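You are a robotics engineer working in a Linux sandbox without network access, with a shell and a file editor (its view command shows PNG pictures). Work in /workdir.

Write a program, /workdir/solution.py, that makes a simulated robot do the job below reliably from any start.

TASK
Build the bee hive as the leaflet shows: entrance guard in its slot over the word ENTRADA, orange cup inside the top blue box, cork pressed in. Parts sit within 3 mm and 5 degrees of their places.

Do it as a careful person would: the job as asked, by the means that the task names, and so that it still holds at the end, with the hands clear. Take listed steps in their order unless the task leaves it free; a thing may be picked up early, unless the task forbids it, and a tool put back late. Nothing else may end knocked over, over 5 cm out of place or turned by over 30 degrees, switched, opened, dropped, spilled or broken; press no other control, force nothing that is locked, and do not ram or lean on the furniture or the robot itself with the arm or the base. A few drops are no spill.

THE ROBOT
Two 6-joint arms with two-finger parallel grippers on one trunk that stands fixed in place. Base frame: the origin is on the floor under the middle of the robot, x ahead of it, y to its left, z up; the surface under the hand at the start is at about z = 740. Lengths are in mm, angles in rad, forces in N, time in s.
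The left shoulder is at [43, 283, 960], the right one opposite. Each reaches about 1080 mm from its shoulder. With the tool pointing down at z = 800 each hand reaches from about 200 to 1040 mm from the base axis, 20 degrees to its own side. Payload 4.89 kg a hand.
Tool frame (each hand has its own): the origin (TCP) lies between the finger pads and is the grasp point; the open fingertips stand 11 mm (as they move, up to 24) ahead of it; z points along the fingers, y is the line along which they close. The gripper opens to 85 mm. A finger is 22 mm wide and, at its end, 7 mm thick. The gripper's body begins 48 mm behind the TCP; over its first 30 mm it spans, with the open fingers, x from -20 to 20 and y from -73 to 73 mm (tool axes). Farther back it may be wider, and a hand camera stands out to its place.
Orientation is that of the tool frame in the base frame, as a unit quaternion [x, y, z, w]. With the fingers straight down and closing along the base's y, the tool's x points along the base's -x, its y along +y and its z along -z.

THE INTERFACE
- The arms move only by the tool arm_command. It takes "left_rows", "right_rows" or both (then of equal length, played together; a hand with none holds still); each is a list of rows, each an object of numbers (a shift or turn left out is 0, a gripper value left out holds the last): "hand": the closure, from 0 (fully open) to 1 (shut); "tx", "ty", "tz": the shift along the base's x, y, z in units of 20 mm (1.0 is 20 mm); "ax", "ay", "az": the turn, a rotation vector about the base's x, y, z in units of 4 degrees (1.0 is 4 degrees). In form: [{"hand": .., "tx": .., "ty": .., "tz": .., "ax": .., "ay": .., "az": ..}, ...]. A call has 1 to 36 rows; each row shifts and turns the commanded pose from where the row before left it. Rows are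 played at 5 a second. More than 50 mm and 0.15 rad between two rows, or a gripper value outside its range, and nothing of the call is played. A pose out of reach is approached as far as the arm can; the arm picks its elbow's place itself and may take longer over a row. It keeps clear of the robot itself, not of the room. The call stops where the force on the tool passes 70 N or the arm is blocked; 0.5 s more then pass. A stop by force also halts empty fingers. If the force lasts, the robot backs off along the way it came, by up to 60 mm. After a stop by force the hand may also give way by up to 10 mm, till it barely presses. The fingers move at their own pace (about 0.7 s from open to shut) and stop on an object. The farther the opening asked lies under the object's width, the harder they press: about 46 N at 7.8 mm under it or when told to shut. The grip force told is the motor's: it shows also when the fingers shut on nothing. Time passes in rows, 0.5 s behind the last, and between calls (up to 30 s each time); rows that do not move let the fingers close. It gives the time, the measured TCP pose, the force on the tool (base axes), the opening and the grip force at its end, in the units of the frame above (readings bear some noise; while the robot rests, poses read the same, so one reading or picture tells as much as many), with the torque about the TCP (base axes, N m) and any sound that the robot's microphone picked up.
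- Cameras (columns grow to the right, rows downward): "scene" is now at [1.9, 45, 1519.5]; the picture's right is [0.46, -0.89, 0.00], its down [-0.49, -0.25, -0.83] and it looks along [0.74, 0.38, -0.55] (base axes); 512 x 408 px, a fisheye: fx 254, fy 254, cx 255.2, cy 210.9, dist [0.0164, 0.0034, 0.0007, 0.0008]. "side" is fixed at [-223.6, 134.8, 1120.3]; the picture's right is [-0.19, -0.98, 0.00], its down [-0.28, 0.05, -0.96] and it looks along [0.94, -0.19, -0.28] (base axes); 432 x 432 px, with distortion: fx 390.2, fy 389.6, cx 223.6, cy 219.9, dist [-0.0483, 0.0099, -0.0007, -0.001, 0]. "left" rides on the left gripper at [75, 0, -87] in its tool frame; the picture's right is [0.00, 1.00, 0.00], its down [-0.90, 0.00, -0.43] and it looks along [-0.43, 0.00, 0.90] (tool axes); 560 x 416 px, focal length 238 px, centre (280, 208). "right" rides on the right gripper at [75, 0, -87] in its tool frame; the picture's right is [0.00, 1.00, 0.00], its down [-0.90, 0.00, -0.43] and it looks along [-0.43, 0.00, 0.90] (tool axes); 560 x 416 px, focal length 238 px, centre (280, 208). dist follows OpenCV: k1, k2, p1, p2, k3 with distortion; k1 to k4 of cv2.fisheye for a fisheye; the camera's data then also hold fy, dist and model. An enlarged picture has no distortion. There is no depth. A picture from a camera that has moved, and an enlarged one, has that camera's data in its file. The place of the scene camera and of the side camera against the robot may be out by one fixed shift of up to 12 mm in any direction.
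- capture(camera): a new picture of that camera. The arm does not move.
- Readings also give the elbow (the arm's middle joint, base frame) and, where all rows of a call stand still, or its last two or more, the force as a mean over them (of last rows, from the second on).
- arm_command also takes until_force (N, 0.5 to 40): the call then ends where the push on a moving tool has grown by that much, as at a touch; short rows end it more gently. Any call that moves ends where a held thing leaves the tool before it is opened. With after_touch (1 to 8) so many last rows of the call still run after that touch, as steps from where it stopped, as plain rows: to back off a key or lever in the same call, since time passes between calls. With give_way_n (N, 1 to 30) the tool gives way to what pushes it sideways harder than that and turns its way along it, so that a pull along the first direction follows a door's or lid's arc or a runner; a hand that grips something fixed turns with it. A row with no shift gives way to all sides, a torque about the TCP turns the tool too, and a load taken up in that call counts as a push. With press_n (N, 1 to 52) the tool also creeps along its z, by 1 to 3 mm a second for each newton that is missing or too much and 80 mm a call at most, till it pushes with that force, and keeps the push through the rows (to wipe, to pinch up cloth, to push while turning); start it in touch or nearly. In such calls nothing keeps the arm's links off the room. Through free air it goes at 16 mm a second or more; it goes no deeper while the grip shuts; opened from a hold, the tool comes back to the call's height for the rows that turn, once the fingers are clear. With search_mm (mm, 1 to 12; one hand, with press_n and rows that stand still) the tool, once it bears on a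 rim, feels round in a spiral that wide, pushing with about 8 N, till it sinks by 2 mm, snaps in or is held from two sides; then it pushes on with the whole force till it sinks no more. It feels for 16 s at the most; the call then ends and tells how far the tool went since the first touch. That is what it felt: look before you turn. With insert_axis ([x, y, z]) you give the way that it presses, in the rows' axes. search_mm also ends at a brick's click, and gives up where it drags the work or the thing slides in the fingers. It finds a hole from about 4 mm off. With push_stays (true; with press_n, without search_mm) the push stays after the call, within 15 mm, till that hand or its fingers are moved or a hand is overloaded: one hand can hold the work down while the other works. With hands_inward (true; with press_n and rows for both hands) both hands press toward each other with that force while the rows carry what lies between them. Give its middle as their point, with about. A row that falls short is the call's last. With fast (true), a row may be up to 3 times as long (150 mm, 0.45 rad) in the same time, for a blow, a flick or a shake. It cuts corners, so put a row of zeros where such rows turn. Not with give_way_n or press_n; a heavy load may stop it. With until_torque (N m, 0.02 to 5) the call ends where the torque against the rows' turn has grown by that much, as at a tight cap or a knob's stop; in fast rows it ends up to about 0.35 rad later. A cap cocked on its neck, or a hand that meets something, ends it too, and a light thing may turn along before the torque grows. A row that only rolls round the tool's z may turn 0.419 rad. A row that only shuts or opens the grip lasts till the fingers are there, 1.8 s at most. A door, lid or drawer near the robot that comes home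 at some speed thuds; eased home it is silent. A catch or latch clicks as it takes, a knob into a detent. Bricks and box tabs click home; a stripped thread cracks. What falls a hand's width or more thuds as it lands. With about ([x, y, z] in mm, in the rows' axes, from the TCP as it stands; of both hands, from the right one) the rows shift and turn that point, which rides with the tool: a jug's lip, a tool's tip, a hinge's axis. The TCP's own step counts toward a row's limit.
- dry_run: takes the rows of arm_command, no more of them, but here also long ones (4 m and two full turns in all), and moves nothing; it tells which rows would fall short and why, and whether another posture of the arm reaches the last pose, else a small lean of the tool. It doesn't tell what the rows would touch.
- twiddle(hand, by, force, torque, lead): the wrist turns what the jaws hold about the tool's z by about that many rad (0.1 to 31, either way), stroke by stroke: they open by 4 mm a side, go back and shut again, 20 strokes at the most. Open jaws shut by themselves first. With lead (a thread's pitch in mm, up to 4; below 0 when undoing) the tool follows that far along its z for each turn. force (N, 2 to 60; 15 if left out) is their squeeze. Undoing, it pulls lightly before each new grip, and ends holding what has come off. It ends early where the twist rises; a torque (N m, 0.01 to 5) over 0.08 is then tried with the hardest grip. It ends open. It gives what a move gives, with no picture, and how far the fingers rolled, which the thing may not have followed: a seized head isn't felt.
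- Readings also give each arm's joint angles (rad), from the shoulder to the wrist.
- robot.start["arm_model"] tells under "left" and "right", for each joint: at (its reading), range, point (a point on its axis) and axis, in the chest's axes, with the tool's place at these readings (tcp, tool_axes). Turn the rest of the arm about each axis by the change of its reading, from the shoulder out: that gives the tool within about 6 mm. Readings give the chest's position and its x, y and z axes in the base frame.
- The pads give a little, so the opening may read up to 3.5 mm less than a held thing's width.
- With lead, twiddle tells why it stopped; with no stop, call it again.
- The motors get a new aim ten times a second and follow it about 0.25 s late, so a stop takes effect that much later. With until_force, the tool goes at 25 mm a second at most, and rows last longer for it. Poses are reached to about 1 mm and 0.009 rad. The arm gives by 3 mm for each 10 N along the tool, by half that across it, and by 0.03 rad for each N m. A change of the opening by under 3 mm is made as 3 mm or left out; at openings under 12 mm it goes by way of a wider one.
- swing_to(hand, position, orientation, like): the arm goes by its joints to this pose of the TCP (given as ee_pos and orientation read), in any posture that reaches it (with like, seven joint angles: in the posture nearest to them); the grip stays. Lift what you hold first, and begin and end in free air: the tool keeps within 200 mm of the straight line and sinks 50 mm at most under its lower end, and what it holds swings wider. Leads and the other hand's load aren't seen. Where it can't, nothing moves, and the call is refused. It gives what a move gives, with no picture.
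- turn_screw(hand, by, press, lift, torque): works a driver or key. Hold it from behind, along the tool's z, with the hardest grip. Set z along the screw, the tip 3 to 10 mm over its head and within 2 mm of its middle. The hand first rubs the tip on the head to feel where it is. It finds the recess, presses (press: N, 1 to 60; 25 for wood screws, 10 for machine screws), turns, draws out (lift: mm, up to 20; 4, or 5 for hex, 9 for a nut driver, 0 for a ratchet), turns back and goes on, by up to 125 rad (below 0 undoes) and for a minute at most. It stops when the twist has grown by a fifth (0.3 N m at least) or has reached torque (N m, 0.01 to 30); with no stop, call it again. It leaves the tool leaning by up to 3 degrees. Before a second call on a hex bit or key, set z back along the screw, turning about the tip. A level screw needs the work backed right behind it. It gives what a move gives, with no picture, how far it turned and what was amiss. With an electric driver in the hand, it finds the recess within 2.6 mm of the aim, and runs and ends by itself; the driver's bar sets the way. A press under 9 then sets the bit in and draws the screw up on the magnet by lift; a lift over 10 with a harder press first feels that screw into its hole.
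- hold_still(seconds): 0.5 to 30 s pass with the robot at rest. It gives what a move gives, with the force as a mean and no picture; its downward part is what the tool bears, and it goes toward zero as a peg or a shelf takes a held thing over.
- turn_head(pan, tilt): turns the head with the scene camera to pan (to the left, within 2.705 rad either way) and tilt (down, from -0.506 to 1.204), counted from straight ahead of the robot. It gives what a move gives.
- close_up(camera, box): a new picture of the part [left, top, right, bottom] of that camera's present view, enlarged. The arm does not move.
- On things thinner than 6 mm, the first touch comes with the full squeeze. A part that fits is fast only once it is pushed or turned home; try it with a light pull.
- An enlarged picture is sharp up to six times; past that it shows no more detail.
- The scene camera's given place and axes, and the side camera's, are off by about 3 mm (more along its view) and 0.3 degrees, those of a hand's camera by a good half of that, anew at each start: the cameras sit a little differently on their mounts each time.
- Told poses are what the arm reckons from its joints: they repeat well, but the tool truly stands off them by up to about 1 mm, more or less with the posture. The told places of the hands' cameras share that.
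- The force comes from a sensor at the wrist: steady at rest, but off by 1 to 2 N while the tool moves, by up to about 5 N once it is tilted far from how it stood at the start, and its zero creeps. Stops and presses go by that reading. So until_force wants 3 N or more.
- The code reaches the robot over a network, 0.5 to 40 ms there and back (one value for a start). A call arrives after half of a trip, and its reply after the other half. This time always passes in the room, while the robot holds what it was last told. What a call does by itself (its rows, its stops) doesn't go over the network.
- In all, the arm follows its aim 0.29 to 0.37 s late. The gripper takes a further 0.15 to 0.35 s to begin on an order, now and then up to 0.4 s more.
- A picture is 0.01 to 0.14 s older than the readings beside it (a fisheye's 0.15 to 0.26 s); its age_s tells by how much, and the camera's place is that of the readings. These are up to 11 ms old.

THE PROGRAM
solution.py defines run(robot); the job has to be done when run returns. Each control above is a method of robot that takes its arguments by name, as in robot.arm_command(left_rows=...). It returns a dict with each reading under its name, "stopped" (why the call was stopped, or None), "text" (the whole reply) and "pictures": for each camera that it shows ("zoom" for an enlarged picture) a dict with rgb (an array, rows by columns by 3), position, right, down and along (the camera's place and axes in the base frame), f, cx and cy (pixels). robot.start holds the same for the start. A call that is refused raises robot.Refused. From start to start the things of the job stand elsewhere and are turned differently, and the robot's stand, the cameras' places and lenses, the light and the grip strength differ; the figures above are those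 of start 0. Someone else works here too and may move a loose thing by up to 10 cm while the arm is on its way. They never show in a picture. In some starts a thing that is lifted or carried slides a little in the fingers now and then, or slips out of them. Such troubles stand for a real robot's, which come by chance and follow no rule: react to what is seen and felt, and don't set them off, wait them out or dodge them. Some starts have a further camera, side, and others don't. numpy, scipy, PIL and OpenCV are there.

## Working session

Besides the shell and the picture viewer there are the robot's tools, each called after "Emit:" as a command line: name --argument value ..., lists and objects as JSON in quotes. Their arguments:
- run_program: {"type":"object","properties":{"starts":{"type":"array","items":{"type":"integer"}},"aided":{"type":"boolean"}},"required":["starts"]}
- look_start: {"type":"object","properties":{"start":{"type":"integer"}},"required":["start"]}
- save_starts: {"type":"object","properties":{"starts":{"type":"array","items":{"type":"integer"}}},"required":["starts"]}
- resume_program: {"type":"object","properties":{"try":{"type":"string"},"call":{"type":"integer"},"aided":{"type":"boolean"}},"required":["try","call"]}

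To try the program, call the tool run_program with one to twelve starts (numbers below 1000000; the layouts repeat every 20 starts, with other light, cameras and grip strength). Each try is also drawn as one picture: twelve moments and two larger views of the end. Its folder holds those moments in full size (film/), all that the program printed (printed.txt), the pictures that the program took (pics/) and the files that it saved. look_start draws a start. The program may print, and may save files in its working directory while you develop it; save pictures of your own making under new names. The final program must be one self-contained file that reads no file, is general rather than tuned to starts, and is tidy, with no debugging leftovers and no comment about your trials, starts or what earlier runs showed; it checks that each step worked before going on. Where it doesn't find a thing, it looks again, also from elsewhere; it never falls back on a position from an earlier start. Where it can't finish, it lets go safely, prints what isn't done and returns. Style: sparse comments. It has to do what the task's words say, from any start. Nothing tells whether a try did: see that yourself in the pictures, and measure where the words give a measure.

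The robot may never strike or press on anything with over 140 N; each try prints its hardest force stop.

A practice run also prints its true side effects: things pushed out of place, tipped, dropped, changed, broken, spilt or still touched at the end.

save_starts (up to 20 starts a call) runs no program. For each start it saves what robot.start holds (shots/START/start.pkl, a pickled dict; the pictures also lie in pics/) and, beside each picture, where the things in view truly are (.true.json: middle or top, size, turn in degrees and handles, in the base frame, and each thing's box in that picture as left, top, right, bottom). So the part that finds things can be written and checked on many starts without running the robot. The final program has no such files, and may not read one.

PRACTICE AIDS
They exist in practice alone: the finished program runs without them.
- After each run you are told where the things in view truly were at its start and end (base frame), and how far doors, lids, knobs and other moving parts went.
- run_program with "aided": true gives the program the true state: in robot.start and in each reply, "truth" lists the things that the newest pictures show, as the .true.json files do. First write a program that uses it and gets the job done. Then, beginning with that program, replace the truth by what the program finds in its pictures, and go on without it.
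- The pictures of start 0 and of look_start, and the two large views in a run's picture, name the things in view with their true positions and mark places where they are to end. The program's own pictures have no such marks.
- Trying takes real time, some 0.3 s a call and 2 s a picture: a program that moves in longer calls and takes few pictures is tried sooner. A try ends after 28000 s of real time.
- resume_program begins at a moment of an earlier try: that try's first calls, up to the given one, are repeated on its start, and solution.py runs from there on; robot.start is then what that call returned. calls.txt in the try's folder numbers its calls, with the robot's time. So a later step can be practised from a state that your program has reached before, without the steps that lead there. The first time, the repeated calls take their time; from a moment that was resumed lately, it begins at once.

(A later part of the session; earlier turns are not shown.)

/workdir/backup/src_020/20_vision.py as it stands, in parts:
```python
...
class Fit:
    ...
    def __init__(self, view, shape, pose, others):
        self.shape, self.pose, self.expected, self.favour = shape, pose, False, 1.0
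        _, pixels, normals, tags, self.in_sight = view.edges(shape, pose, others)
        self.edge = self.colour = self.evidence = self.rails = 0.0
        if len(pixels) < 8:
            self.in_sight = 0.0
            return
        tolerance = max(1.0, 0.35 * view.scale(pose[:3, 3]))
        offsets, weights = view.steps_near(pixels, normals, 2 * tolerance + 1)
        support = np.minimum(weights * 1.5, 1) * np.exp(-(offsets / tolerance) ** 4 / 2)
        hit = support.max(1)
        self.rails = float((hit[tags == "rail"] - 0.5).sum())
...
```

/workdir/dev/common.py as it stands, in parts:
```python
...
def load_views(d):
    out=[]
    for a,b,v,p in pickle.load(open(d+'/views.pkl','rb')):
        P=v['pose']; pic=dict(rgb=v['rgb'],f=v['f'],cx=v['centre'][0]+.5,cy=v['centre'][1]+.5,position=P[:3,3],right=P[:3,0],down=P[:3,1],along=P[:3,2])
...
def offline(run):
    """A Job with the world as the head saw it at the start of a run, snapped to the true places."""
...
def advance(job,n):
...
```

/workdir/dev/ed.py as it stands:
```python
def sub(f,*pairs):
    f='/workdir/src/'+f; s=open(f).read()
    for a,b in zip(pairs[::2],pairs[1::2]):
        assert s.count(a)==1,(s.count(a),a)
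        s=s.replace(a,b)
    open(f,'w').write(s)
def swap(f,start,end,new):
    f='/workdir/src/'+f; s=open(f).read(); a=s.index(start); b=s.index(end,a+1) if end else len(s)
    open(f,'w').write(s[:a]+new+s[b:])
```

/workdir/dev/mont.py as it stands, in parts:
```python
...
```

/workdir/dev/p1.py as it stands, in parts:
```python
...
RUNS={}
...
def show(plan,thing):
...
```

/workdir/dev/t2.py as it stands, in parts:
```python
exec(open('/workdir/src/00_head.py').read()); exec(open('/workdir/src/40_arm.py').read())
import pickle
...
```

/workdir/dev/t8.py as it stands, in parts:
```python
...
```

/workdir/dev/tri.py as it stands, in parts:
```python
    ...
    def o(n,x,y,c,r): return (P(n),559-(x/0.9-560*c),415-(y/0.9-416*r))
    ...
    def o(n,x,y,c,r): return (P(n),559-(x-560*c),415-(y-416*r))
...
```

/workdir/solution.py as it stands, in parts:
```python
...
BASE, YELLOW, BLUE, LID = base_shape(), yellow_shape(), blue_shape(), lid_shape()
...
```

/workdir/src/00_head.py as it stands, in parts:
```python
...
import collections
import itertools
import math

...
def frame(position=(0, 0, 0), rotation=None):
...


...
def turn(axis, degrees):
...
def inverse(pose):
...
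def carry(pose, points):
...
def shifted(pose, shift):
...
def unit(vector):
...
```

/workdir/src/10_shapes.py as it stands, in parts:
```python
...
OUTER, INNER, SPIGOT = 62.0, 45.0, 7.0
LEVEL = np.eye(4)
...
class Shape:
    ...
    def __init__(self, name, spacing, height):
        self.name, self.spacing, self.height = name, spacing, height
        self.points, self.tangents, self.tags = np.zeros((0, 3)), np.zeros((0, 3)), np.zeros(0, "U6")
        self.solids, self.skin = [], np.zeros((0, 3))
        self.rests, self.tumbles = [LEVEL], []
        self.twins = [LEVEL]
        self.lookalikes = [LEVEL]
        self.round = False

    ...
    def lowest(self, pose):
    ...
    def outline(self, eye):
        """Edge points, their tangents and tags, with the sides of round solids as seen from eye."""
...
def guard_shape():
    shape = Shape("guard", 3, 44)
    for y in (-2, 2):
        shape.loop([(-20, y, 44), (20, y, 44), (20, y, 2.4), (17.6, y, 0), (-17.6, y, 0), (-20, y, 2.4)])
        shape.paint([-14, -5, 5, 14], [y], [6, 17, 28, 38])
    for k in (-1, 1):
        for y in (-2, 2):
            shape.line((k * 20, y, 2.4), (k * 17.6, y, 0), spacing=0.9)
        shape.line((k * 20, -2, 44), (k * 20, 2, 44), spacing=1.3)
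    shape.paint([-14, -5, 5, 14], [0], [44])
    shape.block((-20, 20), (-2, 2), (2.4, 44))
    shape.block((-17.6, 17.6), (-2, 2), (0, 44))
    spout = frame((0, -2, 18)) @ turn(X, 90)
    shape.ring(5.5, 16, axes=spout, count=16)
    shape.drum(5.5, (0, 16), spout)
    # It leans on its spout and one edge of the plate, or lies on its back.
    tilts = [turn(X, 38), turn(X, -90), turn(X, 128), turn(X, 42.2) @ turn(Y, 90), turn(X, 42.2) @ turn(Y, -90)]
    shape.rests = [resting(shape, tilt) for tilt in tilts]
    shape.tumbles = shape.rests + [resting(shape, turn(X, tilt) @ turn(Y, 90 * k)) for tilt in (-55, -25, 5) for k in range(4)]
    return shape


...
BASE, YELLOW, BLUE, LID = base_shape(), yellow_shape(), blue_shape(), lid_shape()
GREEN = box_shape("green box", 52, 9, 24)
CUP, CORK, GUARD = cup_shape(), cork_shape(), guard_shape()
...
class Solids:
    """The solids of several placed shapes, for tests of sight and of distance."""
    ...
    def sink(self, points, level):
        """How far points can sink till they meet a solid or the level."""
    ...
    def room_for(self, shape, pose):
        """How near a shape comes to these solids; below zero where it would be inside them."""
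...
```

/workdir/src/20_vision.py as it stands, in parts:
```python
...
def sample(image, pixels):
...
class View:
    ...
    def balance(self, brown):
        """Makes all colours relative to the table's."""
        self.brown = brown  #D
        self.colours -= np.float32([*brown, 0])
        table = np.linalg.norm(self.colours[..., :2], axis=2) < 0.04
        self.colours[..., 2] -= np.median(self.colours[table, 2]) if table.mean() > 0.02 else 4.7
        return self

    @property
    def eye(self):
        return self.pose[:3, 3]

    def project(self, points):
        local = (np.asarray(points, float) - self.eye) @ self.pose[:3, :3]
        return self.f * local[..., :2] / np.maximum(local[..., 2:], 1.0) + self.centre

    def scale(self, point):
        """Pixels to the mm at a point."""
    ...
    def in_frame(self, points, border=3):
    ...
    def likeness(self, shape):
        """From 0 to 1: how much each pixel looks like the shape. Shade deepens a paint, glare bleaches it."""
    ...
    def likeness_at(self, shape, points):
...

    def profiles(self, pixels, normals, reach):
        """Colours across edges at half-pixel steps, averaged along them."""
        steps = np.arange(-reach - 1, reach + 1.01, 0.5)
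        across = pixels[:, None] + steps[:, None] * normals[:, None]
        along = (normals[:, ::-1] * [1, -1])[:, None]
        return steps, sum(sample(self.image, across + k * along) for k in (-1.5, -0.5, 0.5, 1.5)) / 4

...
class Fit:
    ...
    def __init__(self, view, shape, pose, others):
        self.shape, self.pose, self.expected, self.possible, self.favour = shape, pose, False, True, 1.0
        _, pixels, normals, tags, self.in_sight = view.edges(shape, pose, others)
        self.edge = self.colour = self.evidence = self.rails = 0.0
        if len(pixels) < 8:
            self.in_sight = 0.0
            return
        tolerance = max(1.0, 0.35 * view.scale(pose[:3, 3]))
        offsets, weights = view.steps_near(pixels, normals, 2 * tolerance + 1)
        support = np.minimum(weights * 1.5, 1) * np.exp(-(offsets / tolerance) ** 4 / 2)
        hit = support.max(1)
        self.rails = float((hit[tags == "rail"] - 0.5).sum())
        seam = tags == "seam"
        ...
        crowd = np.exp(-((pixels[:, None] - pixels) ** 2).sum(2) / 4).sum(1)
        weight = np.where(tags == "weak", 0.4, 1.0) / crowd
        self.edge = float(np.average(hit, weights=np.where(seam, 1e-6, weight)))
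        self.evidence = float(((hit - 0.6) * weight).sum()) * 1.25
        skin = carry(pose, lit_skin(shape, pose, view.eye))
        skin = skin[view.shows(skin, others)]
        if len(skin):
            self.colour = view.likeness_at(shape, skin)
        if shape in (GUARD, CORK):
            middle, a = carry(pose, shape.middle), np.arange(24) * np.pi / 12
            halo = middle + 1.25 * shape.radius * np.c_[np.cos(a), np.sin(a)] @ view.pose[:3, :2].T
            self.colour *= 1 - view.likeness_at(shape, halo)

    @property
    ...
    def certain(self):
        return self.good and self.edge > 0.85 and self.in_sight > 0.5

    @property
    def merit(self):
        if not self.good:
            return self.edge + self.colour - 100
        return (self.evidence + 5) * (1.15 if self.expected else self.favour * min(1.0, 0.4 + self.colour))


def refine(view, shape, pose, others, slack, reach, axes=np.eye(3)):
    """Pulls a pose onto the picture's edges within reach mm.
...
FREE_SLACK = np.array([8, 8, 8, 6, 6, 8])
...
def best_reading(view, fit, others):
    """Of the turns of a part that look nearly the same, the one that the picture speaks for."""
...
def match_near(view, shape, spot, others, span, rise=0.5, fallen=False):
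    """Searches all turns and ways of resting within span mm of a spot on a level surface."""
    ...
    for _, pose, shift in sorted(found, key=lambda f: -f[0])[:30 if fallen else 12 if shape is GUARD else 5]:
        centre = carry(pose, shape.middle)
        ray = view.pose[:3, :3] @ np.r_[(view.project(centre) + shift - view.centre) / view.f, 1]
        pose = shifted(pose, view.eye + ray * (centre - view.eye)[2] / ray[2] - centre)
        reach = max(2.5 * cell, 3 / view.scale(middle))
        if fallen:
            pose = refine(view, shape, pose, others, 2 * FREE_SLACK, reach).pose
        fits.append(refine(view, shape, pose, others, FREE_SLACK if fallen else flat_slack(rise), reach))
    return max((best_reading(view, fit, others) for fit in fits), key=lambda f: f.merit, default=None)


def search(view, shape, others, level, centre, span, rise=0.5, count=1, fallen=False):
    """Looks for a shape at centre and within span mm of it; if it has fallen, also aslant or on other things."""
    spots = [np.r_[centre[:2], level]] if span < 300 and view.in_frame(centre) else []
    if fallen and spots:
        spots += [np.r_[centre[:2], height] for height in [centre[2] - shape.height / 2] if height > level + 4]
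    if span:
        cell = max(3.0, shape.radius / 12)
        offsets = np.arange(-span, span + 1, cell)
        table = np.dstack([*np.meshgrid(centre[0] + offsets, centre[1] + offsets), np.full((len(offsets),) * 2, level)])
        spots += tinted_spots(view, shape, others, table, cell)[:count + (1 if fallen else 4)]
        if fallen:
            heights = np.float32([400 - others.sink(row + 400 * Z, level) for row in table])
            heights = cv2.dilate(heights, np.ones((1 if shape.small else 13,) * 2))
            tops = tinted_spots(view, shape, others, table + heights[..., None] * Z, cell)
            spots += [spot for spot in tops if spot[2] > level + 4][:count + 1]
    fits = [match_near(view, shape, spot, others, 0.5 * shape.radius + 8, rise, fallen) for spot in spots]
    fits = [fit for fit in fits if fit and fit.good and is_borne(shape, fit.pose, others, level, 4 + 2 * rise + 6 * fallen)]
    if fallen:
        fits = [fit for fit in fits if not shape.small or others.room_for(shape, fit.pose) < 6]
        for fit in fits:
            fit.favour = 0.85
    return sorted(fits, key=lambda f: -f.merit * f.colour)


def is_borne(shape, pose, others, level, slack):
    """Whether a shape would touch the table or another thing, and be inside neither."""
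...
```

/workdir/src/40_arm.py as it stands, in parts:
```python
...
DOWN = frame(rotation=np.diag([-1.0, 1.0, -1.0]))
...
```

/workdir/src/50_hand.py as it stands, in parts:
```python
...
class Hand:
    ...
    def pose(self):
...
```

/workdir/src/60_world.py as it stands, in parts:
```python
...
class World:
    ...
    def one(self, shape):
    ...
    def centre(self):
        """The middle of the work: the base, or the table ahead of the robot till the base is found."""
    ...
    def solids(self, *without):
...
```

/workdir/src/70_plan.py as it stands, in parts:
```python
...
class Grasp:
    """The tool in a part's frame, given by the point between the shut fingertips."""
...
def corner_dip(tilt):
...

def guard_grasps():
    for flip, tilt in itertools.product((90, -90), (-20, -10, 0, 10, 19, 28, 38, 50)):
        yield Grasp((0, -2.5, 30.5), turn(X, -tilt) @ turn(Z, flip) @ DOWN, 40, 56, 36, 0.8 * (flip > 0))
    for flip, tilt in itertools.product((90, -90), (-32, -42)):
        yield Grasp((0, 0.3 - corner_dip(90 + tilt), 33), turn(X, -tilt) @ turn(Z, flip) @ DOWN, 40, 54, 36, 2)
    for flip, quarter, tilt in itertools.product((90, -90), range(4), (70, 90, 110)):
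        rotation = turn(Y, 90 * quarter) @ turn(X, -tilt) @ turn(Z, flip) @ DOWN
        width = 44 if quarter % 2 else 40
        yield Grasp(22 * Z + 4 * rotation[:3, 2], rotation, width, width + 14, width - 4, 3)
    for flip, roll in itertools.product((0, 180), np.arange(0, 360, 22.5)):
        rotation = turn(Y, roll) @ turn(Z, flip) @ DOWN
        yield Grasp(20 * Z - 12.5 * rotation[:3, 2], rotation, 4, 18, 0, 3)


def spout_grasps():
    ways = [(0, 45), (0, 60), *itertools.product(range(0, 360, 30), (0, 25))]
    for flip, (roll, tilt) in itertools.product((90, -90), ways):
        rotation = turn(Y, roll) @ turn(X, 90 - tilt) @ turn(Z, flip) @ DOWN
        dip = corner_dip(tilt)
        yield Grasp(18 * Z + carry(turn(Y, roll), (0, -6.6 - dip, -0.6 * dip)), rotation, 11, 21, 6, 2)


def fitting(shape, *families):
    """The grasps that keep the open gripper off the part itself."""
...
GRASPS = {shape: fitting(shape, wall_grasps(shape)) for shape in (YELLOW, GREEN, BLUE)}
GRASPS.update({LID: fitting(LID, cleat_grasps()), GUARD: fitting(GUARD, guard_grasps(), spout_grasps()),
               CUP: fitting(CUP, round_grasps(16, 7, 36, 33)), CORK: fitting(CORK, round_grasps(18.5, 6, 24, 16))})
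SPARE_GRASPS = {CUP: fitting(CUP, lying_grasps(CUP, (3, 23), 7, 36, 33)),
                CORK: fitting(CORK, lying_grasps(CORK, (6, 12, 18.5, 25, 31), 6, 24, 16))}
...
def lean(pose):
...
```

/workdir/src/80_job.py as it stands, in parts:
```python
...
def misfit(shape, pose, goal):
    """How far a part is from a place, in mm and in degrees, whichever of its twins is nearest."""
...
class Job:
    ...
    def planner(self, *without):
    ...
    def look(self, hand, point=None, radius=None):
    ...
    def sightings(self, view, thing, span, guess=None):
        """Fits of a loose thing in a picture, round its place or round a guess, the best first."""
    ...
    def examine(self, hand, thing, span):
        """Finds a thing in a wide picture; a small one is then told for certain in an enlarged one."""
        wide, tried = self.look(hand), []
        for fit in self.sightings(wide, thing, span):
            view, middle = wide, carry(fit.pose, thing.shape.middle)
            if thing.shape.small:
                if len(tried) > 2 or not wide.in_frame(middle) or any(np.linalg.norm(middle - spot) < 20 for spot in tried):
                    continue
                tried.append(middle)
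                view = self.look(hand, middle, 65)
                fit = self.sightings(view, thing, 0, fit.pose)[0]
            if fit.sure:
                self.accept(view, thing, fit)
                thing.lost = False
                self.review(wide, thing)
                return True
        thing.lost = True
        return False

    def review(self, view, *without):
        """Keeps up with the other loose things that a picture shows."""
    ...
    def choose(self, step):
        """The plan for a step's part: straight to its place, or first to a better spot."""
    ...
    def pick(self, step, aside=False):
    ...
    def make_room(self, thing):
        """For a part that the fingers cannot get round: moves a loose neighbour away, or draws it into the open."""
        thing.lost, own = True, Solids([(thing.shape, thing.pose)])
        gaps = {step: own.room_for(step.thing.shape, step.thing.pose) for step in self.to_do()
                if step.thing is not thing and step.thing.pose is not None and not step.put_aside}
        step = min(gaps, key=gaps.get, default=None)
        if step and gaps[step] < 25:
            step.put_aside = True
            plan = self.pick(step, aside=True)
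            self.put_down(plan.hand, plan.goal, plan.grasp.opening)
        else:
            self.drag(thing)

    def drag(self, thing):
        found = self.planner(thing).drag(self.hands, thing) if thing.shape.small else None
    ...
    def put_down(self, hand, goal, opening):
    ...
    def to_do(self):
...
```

View /workdir/view/a.png

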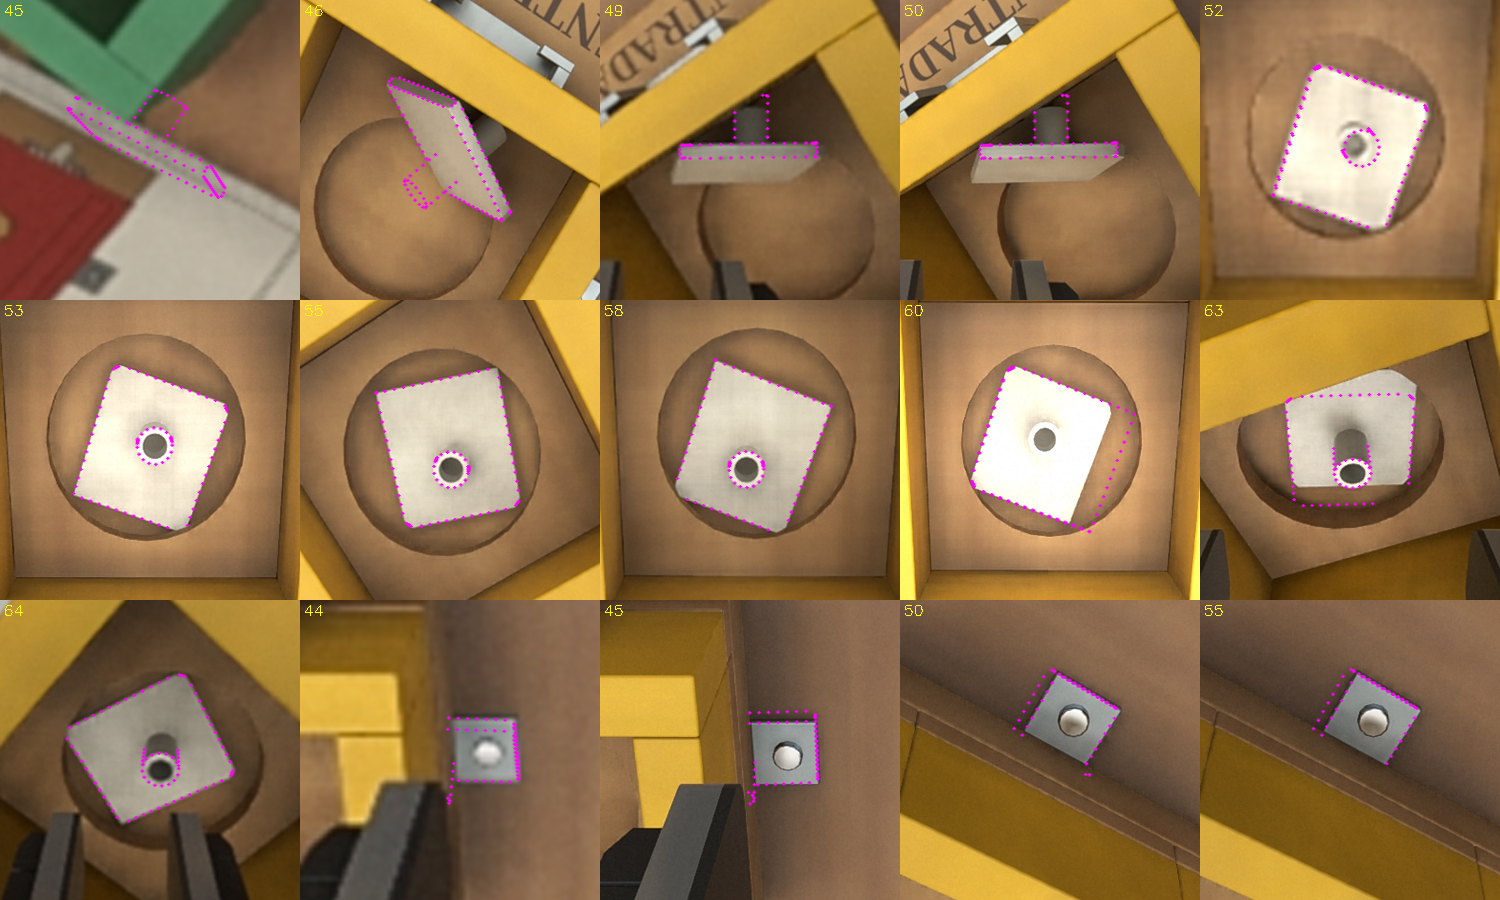

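```bash
cd /workdir && cat > /tmp/e9.py <<'EOF'
exec(open('/workdir/dev/ed.py').read())
sub('10_shapes.py','''        self.lookalikes = [LEVEL]
        self.round''','''        self.lookalikes, self.near_likes = [LEVEL], []
        self.round''','''    # It leans on its spout''','''    shape.near_likes = [frame(shape.middle) @ turn(Z, flip) @ turn(Y, 90 * k) @ frame(-shape.middle)
                        for flip in (0, 180) for k in range(4)]
    # It leans on its spout''')
sub('20_vision.py','''        if shape in (GUARD, CORK):
            middle, a = carry(pose, shape.middle), np.arange(24) * np.pi / 12
            halo = middle + 1.25 * shape.radius * np.c_[np.cos(a), np.sin(a)] @ view.pose[:3, :2].T
            self.colour *= 1 - view.likeness_at(shape, halo)
''','''        if shape in (GUARD, CORK):
            self.spill = view.likeness_round(shape, pose)
            self.colour *= 1 - self.spill
''','''        self.edge = self.colour = self.evidence = self.rails = 0.0
''','''        self.edge = self.colour = self.spill = self.evidence = self.rails = 0.0
''','''        return self.good and self.edge > 0.85 and self.in_sight > 0.5
''','''        return self.good and self.edge > 0.85 and self.in_sight > 0.5 and self.spill < 0.15
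''','''        return (self.evidence + 5) * (1.15 if self.expected else self.favour * min(1.0, 0.4 + self.colour))
''','''        trust = 1.15 if self.expected else self.favour * min(1.0, 0.4 + self.colour)
        return (self.evidence + 5) * trust * (1 - self.spill)
''','''    def profiles(self''','''    def likeness_round(self, shape, pose):
        """How much the picture looks like a shape just outside the shape's outline."""
        hull = cv2.convexHull(np.float32(self.project(carry(pose, shape.points))))[:, 0]
        hull = np.vstack([hull, hull[:1]])
        length = np.r_[0, np.linalg.norm(np.diff(hull, axis=0), axis=1).cumsum()]
        ring = np.array([np.interp(np.linspace(0, length[-1], 40), length, axis) for axis in hull.T]).T
        ring += unit(ring - ring.mean(0)) * (2 + 2.5 * self.scale(pose[:3, 3]))
        return float(sample(self.likeness(shape), ring[None]).mean())

    def profiles(self''','''    return max((best_reading(view, fit, others) for fit in fits), key=lambda f: f.merit, default=None)
''','''    if fits and fallen:
        best = max(fits, key=lambda f: f.merit)
        fits += [refine(view, shape, best.pose @ other, others, FREE_SLACK, reach) for other in shape.near_likes]
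    return max((best_reading(view, fit, others) for fit in fits), key=lambda f: f.merit, default=None)
''','''    spots = [np.r_[centre[:2], level]] if span < 300 and view.in_frame(centre) else []
    if fallen and spots:
        spots += [np.r_[centre[:2], height] for height in [centre[2] - shape.height / 2] if height > level + 4]
''','''    spots = [np.r_[centre[:2], level]] if span < 300 and view.in_frame(centre) else []
    if fallen and spots:
        around = centre + np.array(list(itertools.product((-12, 12), (-12, 12), [25])))
        heights = np.r_[centre[2] - shape.height / 2, around[:, 2] - others.sink(around, level)]
        for height in np.sort(heights):
            if height > spots[-1][2] + 6:
                ray = centre - view.eye
                spots.append(centre + ray * (height + shape.height / 3 - centre[2]) / ray[2] - Z * shape.height / 3)
''')
EOF
python3 /tmp/e9.py; python3 dev/t8.py
```

```text
45 False [755.  14. 795.] tilt 151 e0.88 c0.76 s0.92 m17 sure True room -3.6 10s [17, 17, 13, 8, 4, -98, -98]
46 True [756.  14. 786.] tilt 65 e0.99 c0.75 s0.95 m41 sure True room -1.5 3s [41, 41, 20, 20, -98]
49 False [754.  19. 784.] tilt 15 e0.91 c0.74 s0.90 m15 sure True room -4.5 10s [15, 13, 13, -98, -99]
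50 True [754.  19. 783.] tilt 15 e0.87 c0.75 s0.90 m17 sure True room -4.3 5s [17, 17, 15, -98, -98]
52 False [785.   5. 765.] tilt 90 e0.98 c1.00 s0.93 m21 sure True room -2.1 12s [21, 20, 8, 7, -98]
53 True [785.   4. 763.] tilt 90 e1.00 c0.99 s0.70 m34 sure True room -1.1 3s [34, 17, 17]
55 True [782.   9. 763.] tilt 90 e1.00 c0.99 s0.71 m35 sure True room -1.3 3s [35, 23, 23, -98]
58 True [788.  15. 763.] tilt 90 e1.00 c0.99 s0.66 m33 sure True room -1.4 4s [33, 33, 18, 18]
60 True [784.  10. 793.] tilt 92 e0.77 c0.74 s1.00 m17 sure True room 12.2 4s [17, 17]
63 True [781.   9. 763.] tilt 90 e0.97 c0.96 s0.70 m28 sure True room -0.8 5s [28, 28, 13, 13]
64 False [782.   9. 763.] tilt 88 e0.88 c0.97 s0.73 m24 sure True room -2.4 8s [24, 18, 4]
44 False [728.  72. 756.] tilt 95 e0.82 c0.68 s0.51 m-98 sure False room -11.0 6s [-98, -99, -99, -99]
45 True [736.  71. 738.] tilt 95 e0.77 c0.60 s0.53 m-99 sure False room -10.7 3s [-99, -99, -99]
50 True [736.  67. 734.] tilt 107 e0.71 c0.67 s0.46 m-99 sure False room -11.0 3s [-99, -99]
55 True [736.  66. 732.] tilt 107 e0.77 c0.68 s0.44 m-99 sure False room -11.0 4s [-99, -99, -99]
```

View /workdir/view/a.png

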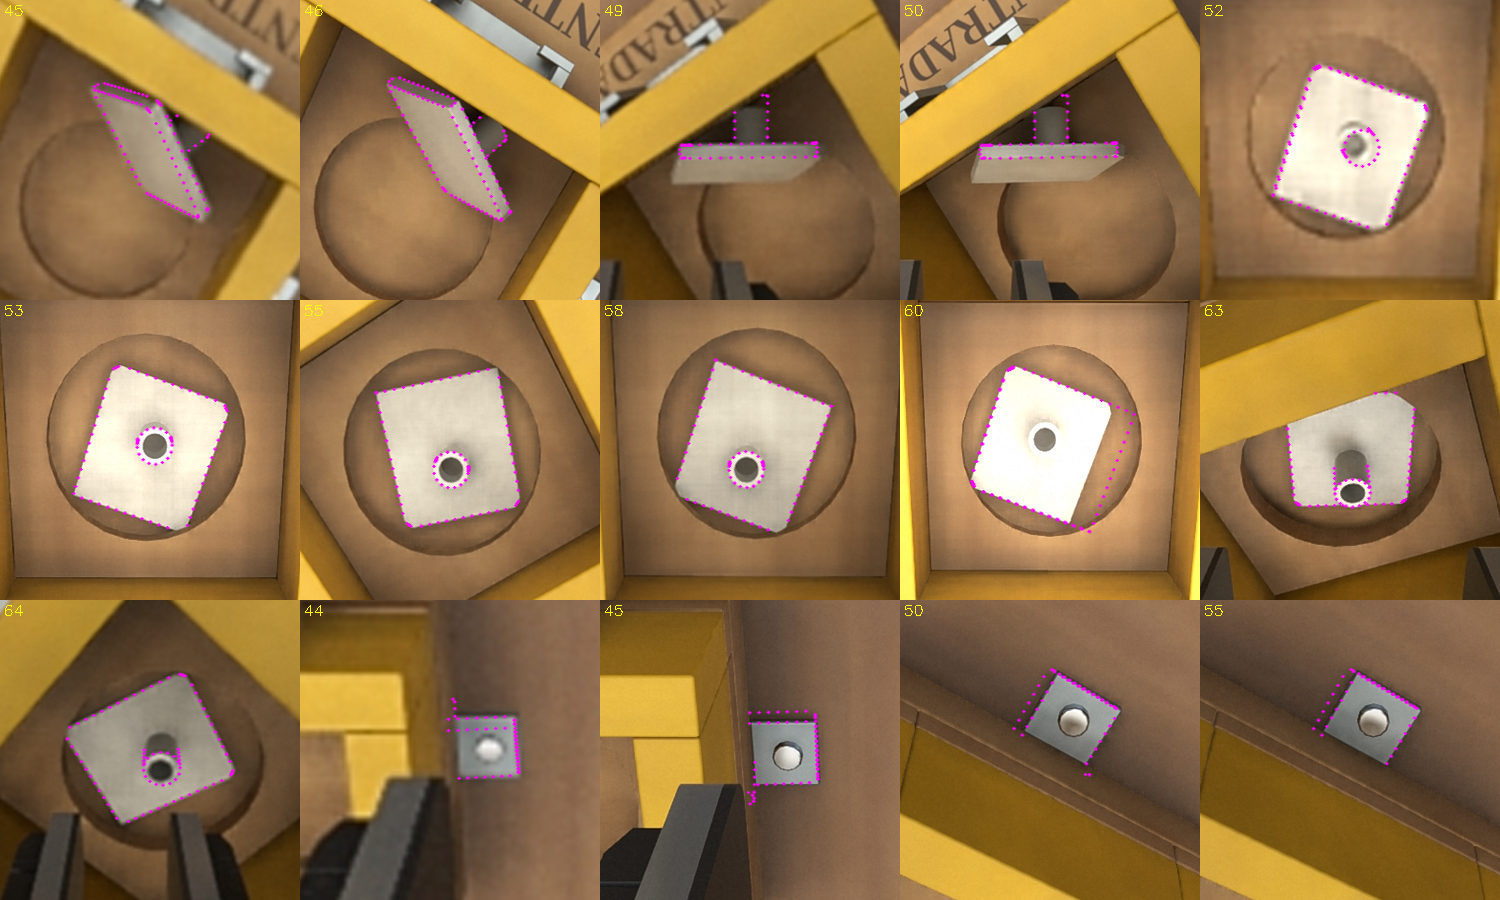

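```bash
cd /workdir && cat > /tmp/d.py <<'EOF'
exec(open('/workdir/dev/common.py').read())
V=load_views('runs/021_start67'); W=World(); B=frame((785,9.3,740))@turn(Z,-90.1); W.one(BASE).pose=B; W.one(YELLOW).pose=shifted(B,24*Z); o=W.solids()
w,n,v,p=V[59]
for z in (740,762,771):
    f=match_near(v,GUARD,np.array([783,10,z]),o,23,0.5,True); print(z,np.round(carry(f.pose,GUARD.middle)),f.edge,f.colour,f.spill,f.in_sight,f.merit,o.room_for(GUARD,f.pose))
print(v.likeness_at(GUARD,np.array([[775,0,766.]])),sample(v.colours,v.project(np.array([[775,0,766.]]))[None]))
w,n,v2,p2=V[45]; job=Job.__new__(Job); job.world=W; t=W.one(GUARD); t.lost=t.fallen=True; t.pose=p2
t.pose=job.sightings(v2,t,0,p2)[0].pose; t.lost=False
for k in (49,50):
    g=job.sightings(V[k-1][2],t,150)[0]; print(k,g.edge,g.spill,misfit(GUARD,g.pose,t.pose))
EOF
python3 /tmp/d.py
```

```text
740 [781.   8. 763.] 0.9910957337759756 0.9843172275035403 0.01520097441971302 0.7659574468085106 30.227090398110914 -14.84375657742953
762 [781.   8. 763.] 0.9954298231371881 0.9850214539553 0.014591189101338387 0.8860759493670886 31.957217025189347 -13.916472405473314
771 [781.   8. 763.] 0.994326392688822 0.9850581841503843 0.01455902773886919 0.9113924050632911 32.00545362940424 -13.831603735746626
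0.9983946084976196 [[[-0.28508162 -0.315665    0.5737618 ]]]
49 0.9605975701565058 0.00035760426544584334 (np.float64(0.5129875812291438), 0.5866455865560495)
50 0.9691209963451894 0.0005310921696946025 (np.float64(0.7285871470478497), 0.3549029381936137)
```

```bash
cd /workdir && cat > /tmp/e10.py <<'EOF'
exec(open('/workdir/dev/ed.py').read())
sub('20_vision.py','''        self.shape, self.pose, self.expected, self.possible, self.favour = shape, pose, False, True, 1.0
''','''        self.shape, self.pose, self.expected, self.favour = shape, pose, False, 1.0
        self.possible = not shape.small or others.room_for(shape, pose) > -5.5
''')
sub('80_job.py','''        for fit in fits:
            fit.possible = min(others.room_for(shape, fit.pose), shape.lowest(fit.pose) - level) > -5
''','''        for fit in fits if shape.small else ():
            fit.possible &= is_borne(shape, fit.pose, others, level, 8)
''','''        wide, tried = self.look(hand), []
''','''        wide, tried = self.look(hand), []
        if thing.fallen:
            self.review(wide, thing)
''','''        thing.lost, own = True, Solids([(thing.shape, thing.pose)])
        gaps = {step: own.room_for(step.thing.shape, step.thing.pose) for step in self.to_do()
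                if step.thing is not thing and step.thing.pose is not None and not step.put_aside}
        step = min(gaps, key=gaps.get, default=None)
        if step and gaps[step] < 25:
            step.put_aside = True
            plan = self.pick(step, aside=True)
            self.put_down(plan.hand, plan.goal, plan.grasp.opening)
        else:
            self.drag(thing)
''','''        thing.lost, own = True, Solids([(thing.shape, thing.pose)])
        for step in self.to_do():
            other = step.thing
            if (other is not thing and other.pose is not None and not step.put_aside
                    and own.room_for(other.shape, other.pose) < 25
                    and (other.shape.small or np.abs(carry(inverse(other.pose), thing.middle)[:2]).max() > OUTER)):
                step.put_aside = True
                plan = self.pick(step, aside=True)
                self.put_down(plan.hand, plan.goal, plan.grasp.opening)
                return
        self.drag(thing)
''')
sub('10_shapes.py','''    @property
    def radius(self):''','''    @functools.cached_property
    def radius(self):''')
sub('00_head.py','import itertools\n','import functools\nimport itertools\n')
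sub('70_plan.py','''def guard_grasps():
    for flip, tilt in itertools.product((90, -90), (-20, -10, 0, 10, 19, 28, 38, 50)):
        yield Grasp((0, -2.5, 30.5), turn(X, -tilt) @ turn(Z, flip) @ DOWN, 40, 56, 36, 0.8 * (flip > 0))
    for flip, tilt in itertools.product((90, -90), (-32, -42)):
        yield Grasp((0, 0.3 - corner_dip(90 + tilt), 33), turn(X, -tilt) @ turn(Z, flip) @ DOWN, 40, 54, 36, 2)
    for flip, quarter, tilt in itertools.product((90, -90), range(4), (70, 90, 110)):
        rotation = turn(Y, 90 * quarter) @ turn(X, -tilt) @ turn(Z, flip) @ DOWN
        width = 44 if quarter % 2 else 40
        yield Grasp(22 * Z + 4 * rotation[:3, 2], rotation, width, width + 14, width - 4, 3)
    for flip, roll in itertools.product((0, 180), np.arange(0, 360, 22.5)):
        rotation = turn(Y, roll) @ turn(Z, flip) @ DOWN
        yield Grasp(20 * Z - 12.5 * rotation[:3, 2], rotation, 4, 18, 0, 3)
''','''def guard_grasps():
    for flip, tilt in itertools.product((90, -90), (-20, -10, 0, 10, 19, 28, 38, 50)):
        yield Grasp((0, -2.5, 30.5), turn(X, -tilt) @ turn(Z, flip) @ DOWN, 40, 56, 36, 0.8 * (flip > 0))
    for flip, tilt in itertools.product((90, -90), (-32, -42)):
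        yield Grasp((0, 0.3 - corner_dip(90 + tilt), 33), turn(X, -tilt) @ turn(Z, flip) @ DOWN, 40, 54, 36, 2)
    yield from edge_grasps((70, 90, 110), (0,), 14, 3)
    for flip, roll in itertools.product((0, 180), np.arange(0, 360, 22.5)):
        rotation = turn(Y, roll) @ turn(Z, flip) @ DOWN
        yield Grasp(20 * Z - 12.5 * rotation[:3, 2], rotation, 4, 18, 0, 3)


def edge_grasps(tilts, shifts, play, cost):
    """By two edges of the guard's plate, whichever way up it is."""
    for flip, quarter, tilt, shift in itertools.product((90, -90), range(4), tilts, shifts):
        side = turn(Y, 90 * quarter)
        rotation, width = side @ turn(X, -tilt) @ turn(Z, flip) @ DOWN, 44 if quarter % 2 else 40
        yield Grasp(22 * Z + shift * side[:3, 2] + 4 * rotation[:3, 2], rotation, width, width + play, width - 4, cost)
''','''def spout_grasps():
''','''def spout_grasps(clearance, opening, cost):
''','''(0, -6.6 - dip, -0.6 * dip)), rotation, 11, 21, 6, 2)''','''(0, -2 - clearance - dip, -0.6 * dip)), rotation, 11, opening, 6, cost)''',
'''guard_grasps(), spout_grasps()),''','''guard_grasps(), spout_grasps(4.6, 21, 2)),''',
'''SPARE_GRASPS = {CUP:''','''SPARE_GRASPS = {GUARD: fitting(GUARD, edge_grasps(range(-45, 136, 15), (0, 10, 17), 6, 5), spout_grasps(8, 17, 4)),
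                CUP:''')
EOF
python3 /tmp/e10.py; cat > dev/p3.py <<'EOF'
# plan coverage for a small part inside a box: p3.py step count
__name__='x'
exec(open('/workdir/dev/p1.py').read())
n,count=int(sys.argv[1]),int(sys.argv[2]); rng=np.random.default_rng(1); none=still=0
for i in range(count):
    L=int(rng.integers(20)); job=offline(RUNS[L]); s=advance(job,n); t=s.thing; others=job.world.solids(t)
    boxes=[b for b in job.world.things if b.shape in (YELLOW,GREEN,BLUE) and (not b.placed or b is s.parent)] if n<7 else [s.parent]; b=boxes[rng.integers(len(boxes))]
    while True:
        k=rng.integers(len(t.shape.rests)); P=b.pose@frame((*rng.uniform(-35,35,2),{BLUE:12,LID:23}.get(b.shape,9)))@turn(Z,rng.uniform(0,360))@t.shape.rests[k]
        if others.room_for(t.shape,shifted(P,Z))>0: break
    t.pose=P; t0=time.time(); p=job.choose(s); d=job.planner(t).drag(job.hands,t) if p is None else 0
    if d: t.pose=shifted(P,d[2]); d=f'drag {np.round(d[2][:2])} lean {lean(d[1]):.0f} -> '+show(job.choose(s),t); t.pose=P
    none+=p is None; still+=p is None and (not d or 'NONE' in d)
    print(i,b.shape.name[:3],'rest',k,np.round(carry(inverse(b.pose),t.middle)[:2]),show(p,t),d or '',f'{time.time()-t0:.0f}s',flush=True)
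print('none',none,'still',still,'of',count)
EOF
(timeout 500 python3 dev/p3.py 5 16 > /tmp/o5.txt 2>&1; timeout 200 python3 dev/p3.py 7 10 >> /tmp/o5.txt 2>&1) & timeout 500 python3 dev/p3.py 1 30; wait; cat /tmp/o5.txt
```

```text
0 blu rest 2 [-12.  20.] NONE drag [21. 12.] lean 0 -> r c12.6 w40 lean38/52 STAGE later 2.4 9s
1 gre rest 4 [ -7. -21.] NONE drag [24.  0.] lean 0 -> r c6.3 w44 lean3/3 STAGE later 9.7 39s
2 yel rest 3 [-15.  -1.] NONE drag [ -0. -16.] lean 0 -> l c5.5 w44 lean3/3 STAGE later 9.6 36s
3 blu rest 0 [  3. -16.] l c7.9 w4 lean38/38 STAGE later 2.3  10s
4 gre rest 3 [ 2. -3.] r c7.1 w44 lean3/3 STAGE later 9.7  23s
5 blu rest 3 [  7. -17.] NONE drag [-15.  -4.] lean 0 -> r c5.2 w44 lean3/3 STAGE later 10.0 40s
6 blu rest 2 [ 1. 18.] NONE drag [ 11. -11.] lean 0 -> l c13.5 w40 lean38/52 STAGE later 2.3 11s
7 blu rest 0 [ 20. -22.] l c7.8 w4 lean38/38 STAGE later 2.3  11s
8 gre rest 4 [ -2. -16.] r c5.7 w44 lean3/3 STAGE later 9.6  31s
9 blu rest 2 [10. 21.] NONE drag [-17. -17.] lean 0 -> r c12.2 w40 lean38/52 STAGE later 2.3 11s
10 blu rest 0 [-13.  13.] r c3.9 w40 lean28/28 STAGE later 2.2  9s
11 blu rest 3 [ 9. -8.] l c6.8 w44 lean12/12 STAGE later 10.0  33s
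12 blu rest 0 [-11.   3.] l c2.9 w40 lean19/19  0s
13 blu rest 4 [-18. -17.] NONE drag [ 12. -21.] lean 0 -> r c5.2 w44 lean3/3 STAGE later 9.6 48s
14 gre rest 3 [-6. 12.] r c6.7 w44 lean3/3 STAGE later 9.6  32s
15 blu rest 2 [16. -9.] NONE drag [11. 11.] lean 0 -> r c13.2 w40 lean38/52 STAGE later 2.2 11s
16 blu rest 0 [-13.   5.] l c7.8 w4 lean38/38 STAGE later 2.3  18s
17 blu rest 1 [13.  0.] r c7.7 w11 lean45/45  0s
18 yel rest 2 [-20. -26.] NONE drag [ 23. -23.] lean 0 -> r c6.0 w40 lean7/7 STAGE later 7.5 32s
19 blu rest 4 [19.  2.] l c7.3 w44 lean3/3 STAGE later 9.7  31s
20 yel rest 4 [ -7. -14.] NONE drag [14. -8.] lean 0 -> l c5.8 w44 lean3/3 STAGE later 9.7 33s
0 blu rest 0 [-5. 23.] r c4.4 w36 lean30/30 STAGE later 0.8  2s
1 blu rest 1 [-12.  20.] l c5.6 w25 lean15/0 STAGE later 4.7  23s
2 blu rest 1 [-26.  -7.] NONE drag [  6. -23.] lean 0 -> r c6.3 w36 lean30/60 STAGE later 0.8 4s
3 blu rest 0 [ 18. -15.] NONE drag [17. 17.] lean 0 -> r c0.9 w36 lean0/0 1s
4 blu rest 0 [-27.   9.] NONE drag [ -6. -23.] lean 0 -> l c0.9 w36 lean0/0 1s
5 blu rest 1 [  7. -17.] l c3.7 w25 lean15/0 STAGE later 4.8  23s
6 blu rest 1 [ 1. 18.] l c4.5 w25 lean15/0 STAGE later 4.7  21s
7 blu rest 2 [13. 20.] NONE drag [-21.  12.] lean 0 -> l c5.9 w36 lean30/60 STAGE later 4.7 18s
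8 blu rest 2 [26. -2.] l c5.6 w36 lean30/60 STAGE later 4.8  13s
9 blu rest 2 [10. 15.] l c6.6 w36 lean30/60 STAGE later 4.7  17s
10 blu rest 2 [-20.  10.] NONE drag [  6. -23.] lean 0 -> r c6.0 w36 lean30/60 STAGE later 4.9 17s
11 blu rest 2 [-24.  -1.] r c5.8 w36 lean30/60 STAGE later 4.9  16s
12 blu rest 0 [-18.  19.] NONE drag [-17. -17.] lean 0 -> r c0.8 w36 lean0/0 1s
13 blu rest 2 [ -9. -13.] r c6.4 w36 lean30/60 STAGE later 4.9  10s
14 blu rest 1 [16. 11.] r c4.2 w25 lean15/0 STAGE later 4.7  20s
15 blu rest 2 [ 9. 22.] NONE drag [-21.  12.] lean 12 -> r c5.8 w36 lean30/60 STAGE later 4.8 16s
none 7 still 0 of 16
0 lid rest 0 [-5. 23.] r c1.1 w24 lean0/0  0s
1 lid rest 1 [-12.  20.] r c3.9 w24 lean30/60 STAGE later 0.9  1s
2 lid rest 1 [ 18. -15.] r c3.6 w27 lean0/0 STAGE later 4.9  20s
3 lid rest 2 [-16. -24.] l c5.6 w24 lean45/45 STAGE later 4.9  14s
4 lid rest 1 [ -3. -31.] l c10.0 w24 lean33/60 STAGE later 1.1  2s
5 lid rest 2 [  7. -17.] l c5.2 w24 lean45/45 STAGE later 4.9  24s
6 lid rest 1 [ 1. 18.] r c6.0 w24 lean30/60 STAGE later 1.0  1s
7 lid rest 2 [13. 20.] l c5.3 w24 lean45/45 STAGE later 4.9  19s
8 lid rest 2 [-22. -29.] r c5.3 w24 lean45/45 STAGE later 5.1  17s
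9 lid rest 2 [10. 15.] l c5.3 w24 lean45/45 STAGE later 4.9  16s
none 0 still 0 of 10
```

```bash
cd /workdir && ls && wc -l src/*.py && cat dev/build.sh
```

```text
__pycache__
backup
dev
pics
runs
shots
solution.py
src
start0
view
    76 src/00_head.py
   359 src/10_shapes.py
   394 src/20_vision.py
    90 src/40_arm.py
    87 src/50_hand.py
   102 src/60_world.py
   345 src/70_plan.py
   696 src/80_job.py
   143 src/90_debug.py
  2292 total
#!/bin/bash
# build.sh [final | 'python dict of practice drops']: concatenates src into solution.py; "final" strips the trace lines
cd /workdir
if [ "$1" = final ]; then cat src/[0-8]*.py | grep -v '#D$' > solution.py; else cat src/[0-9]*.py > solution.py; [ -n "$1" ] && echo "_DROPS.update($1)" >> solution.py; fi
python3 -m py_compile solution.py && wc -l solution.py
```

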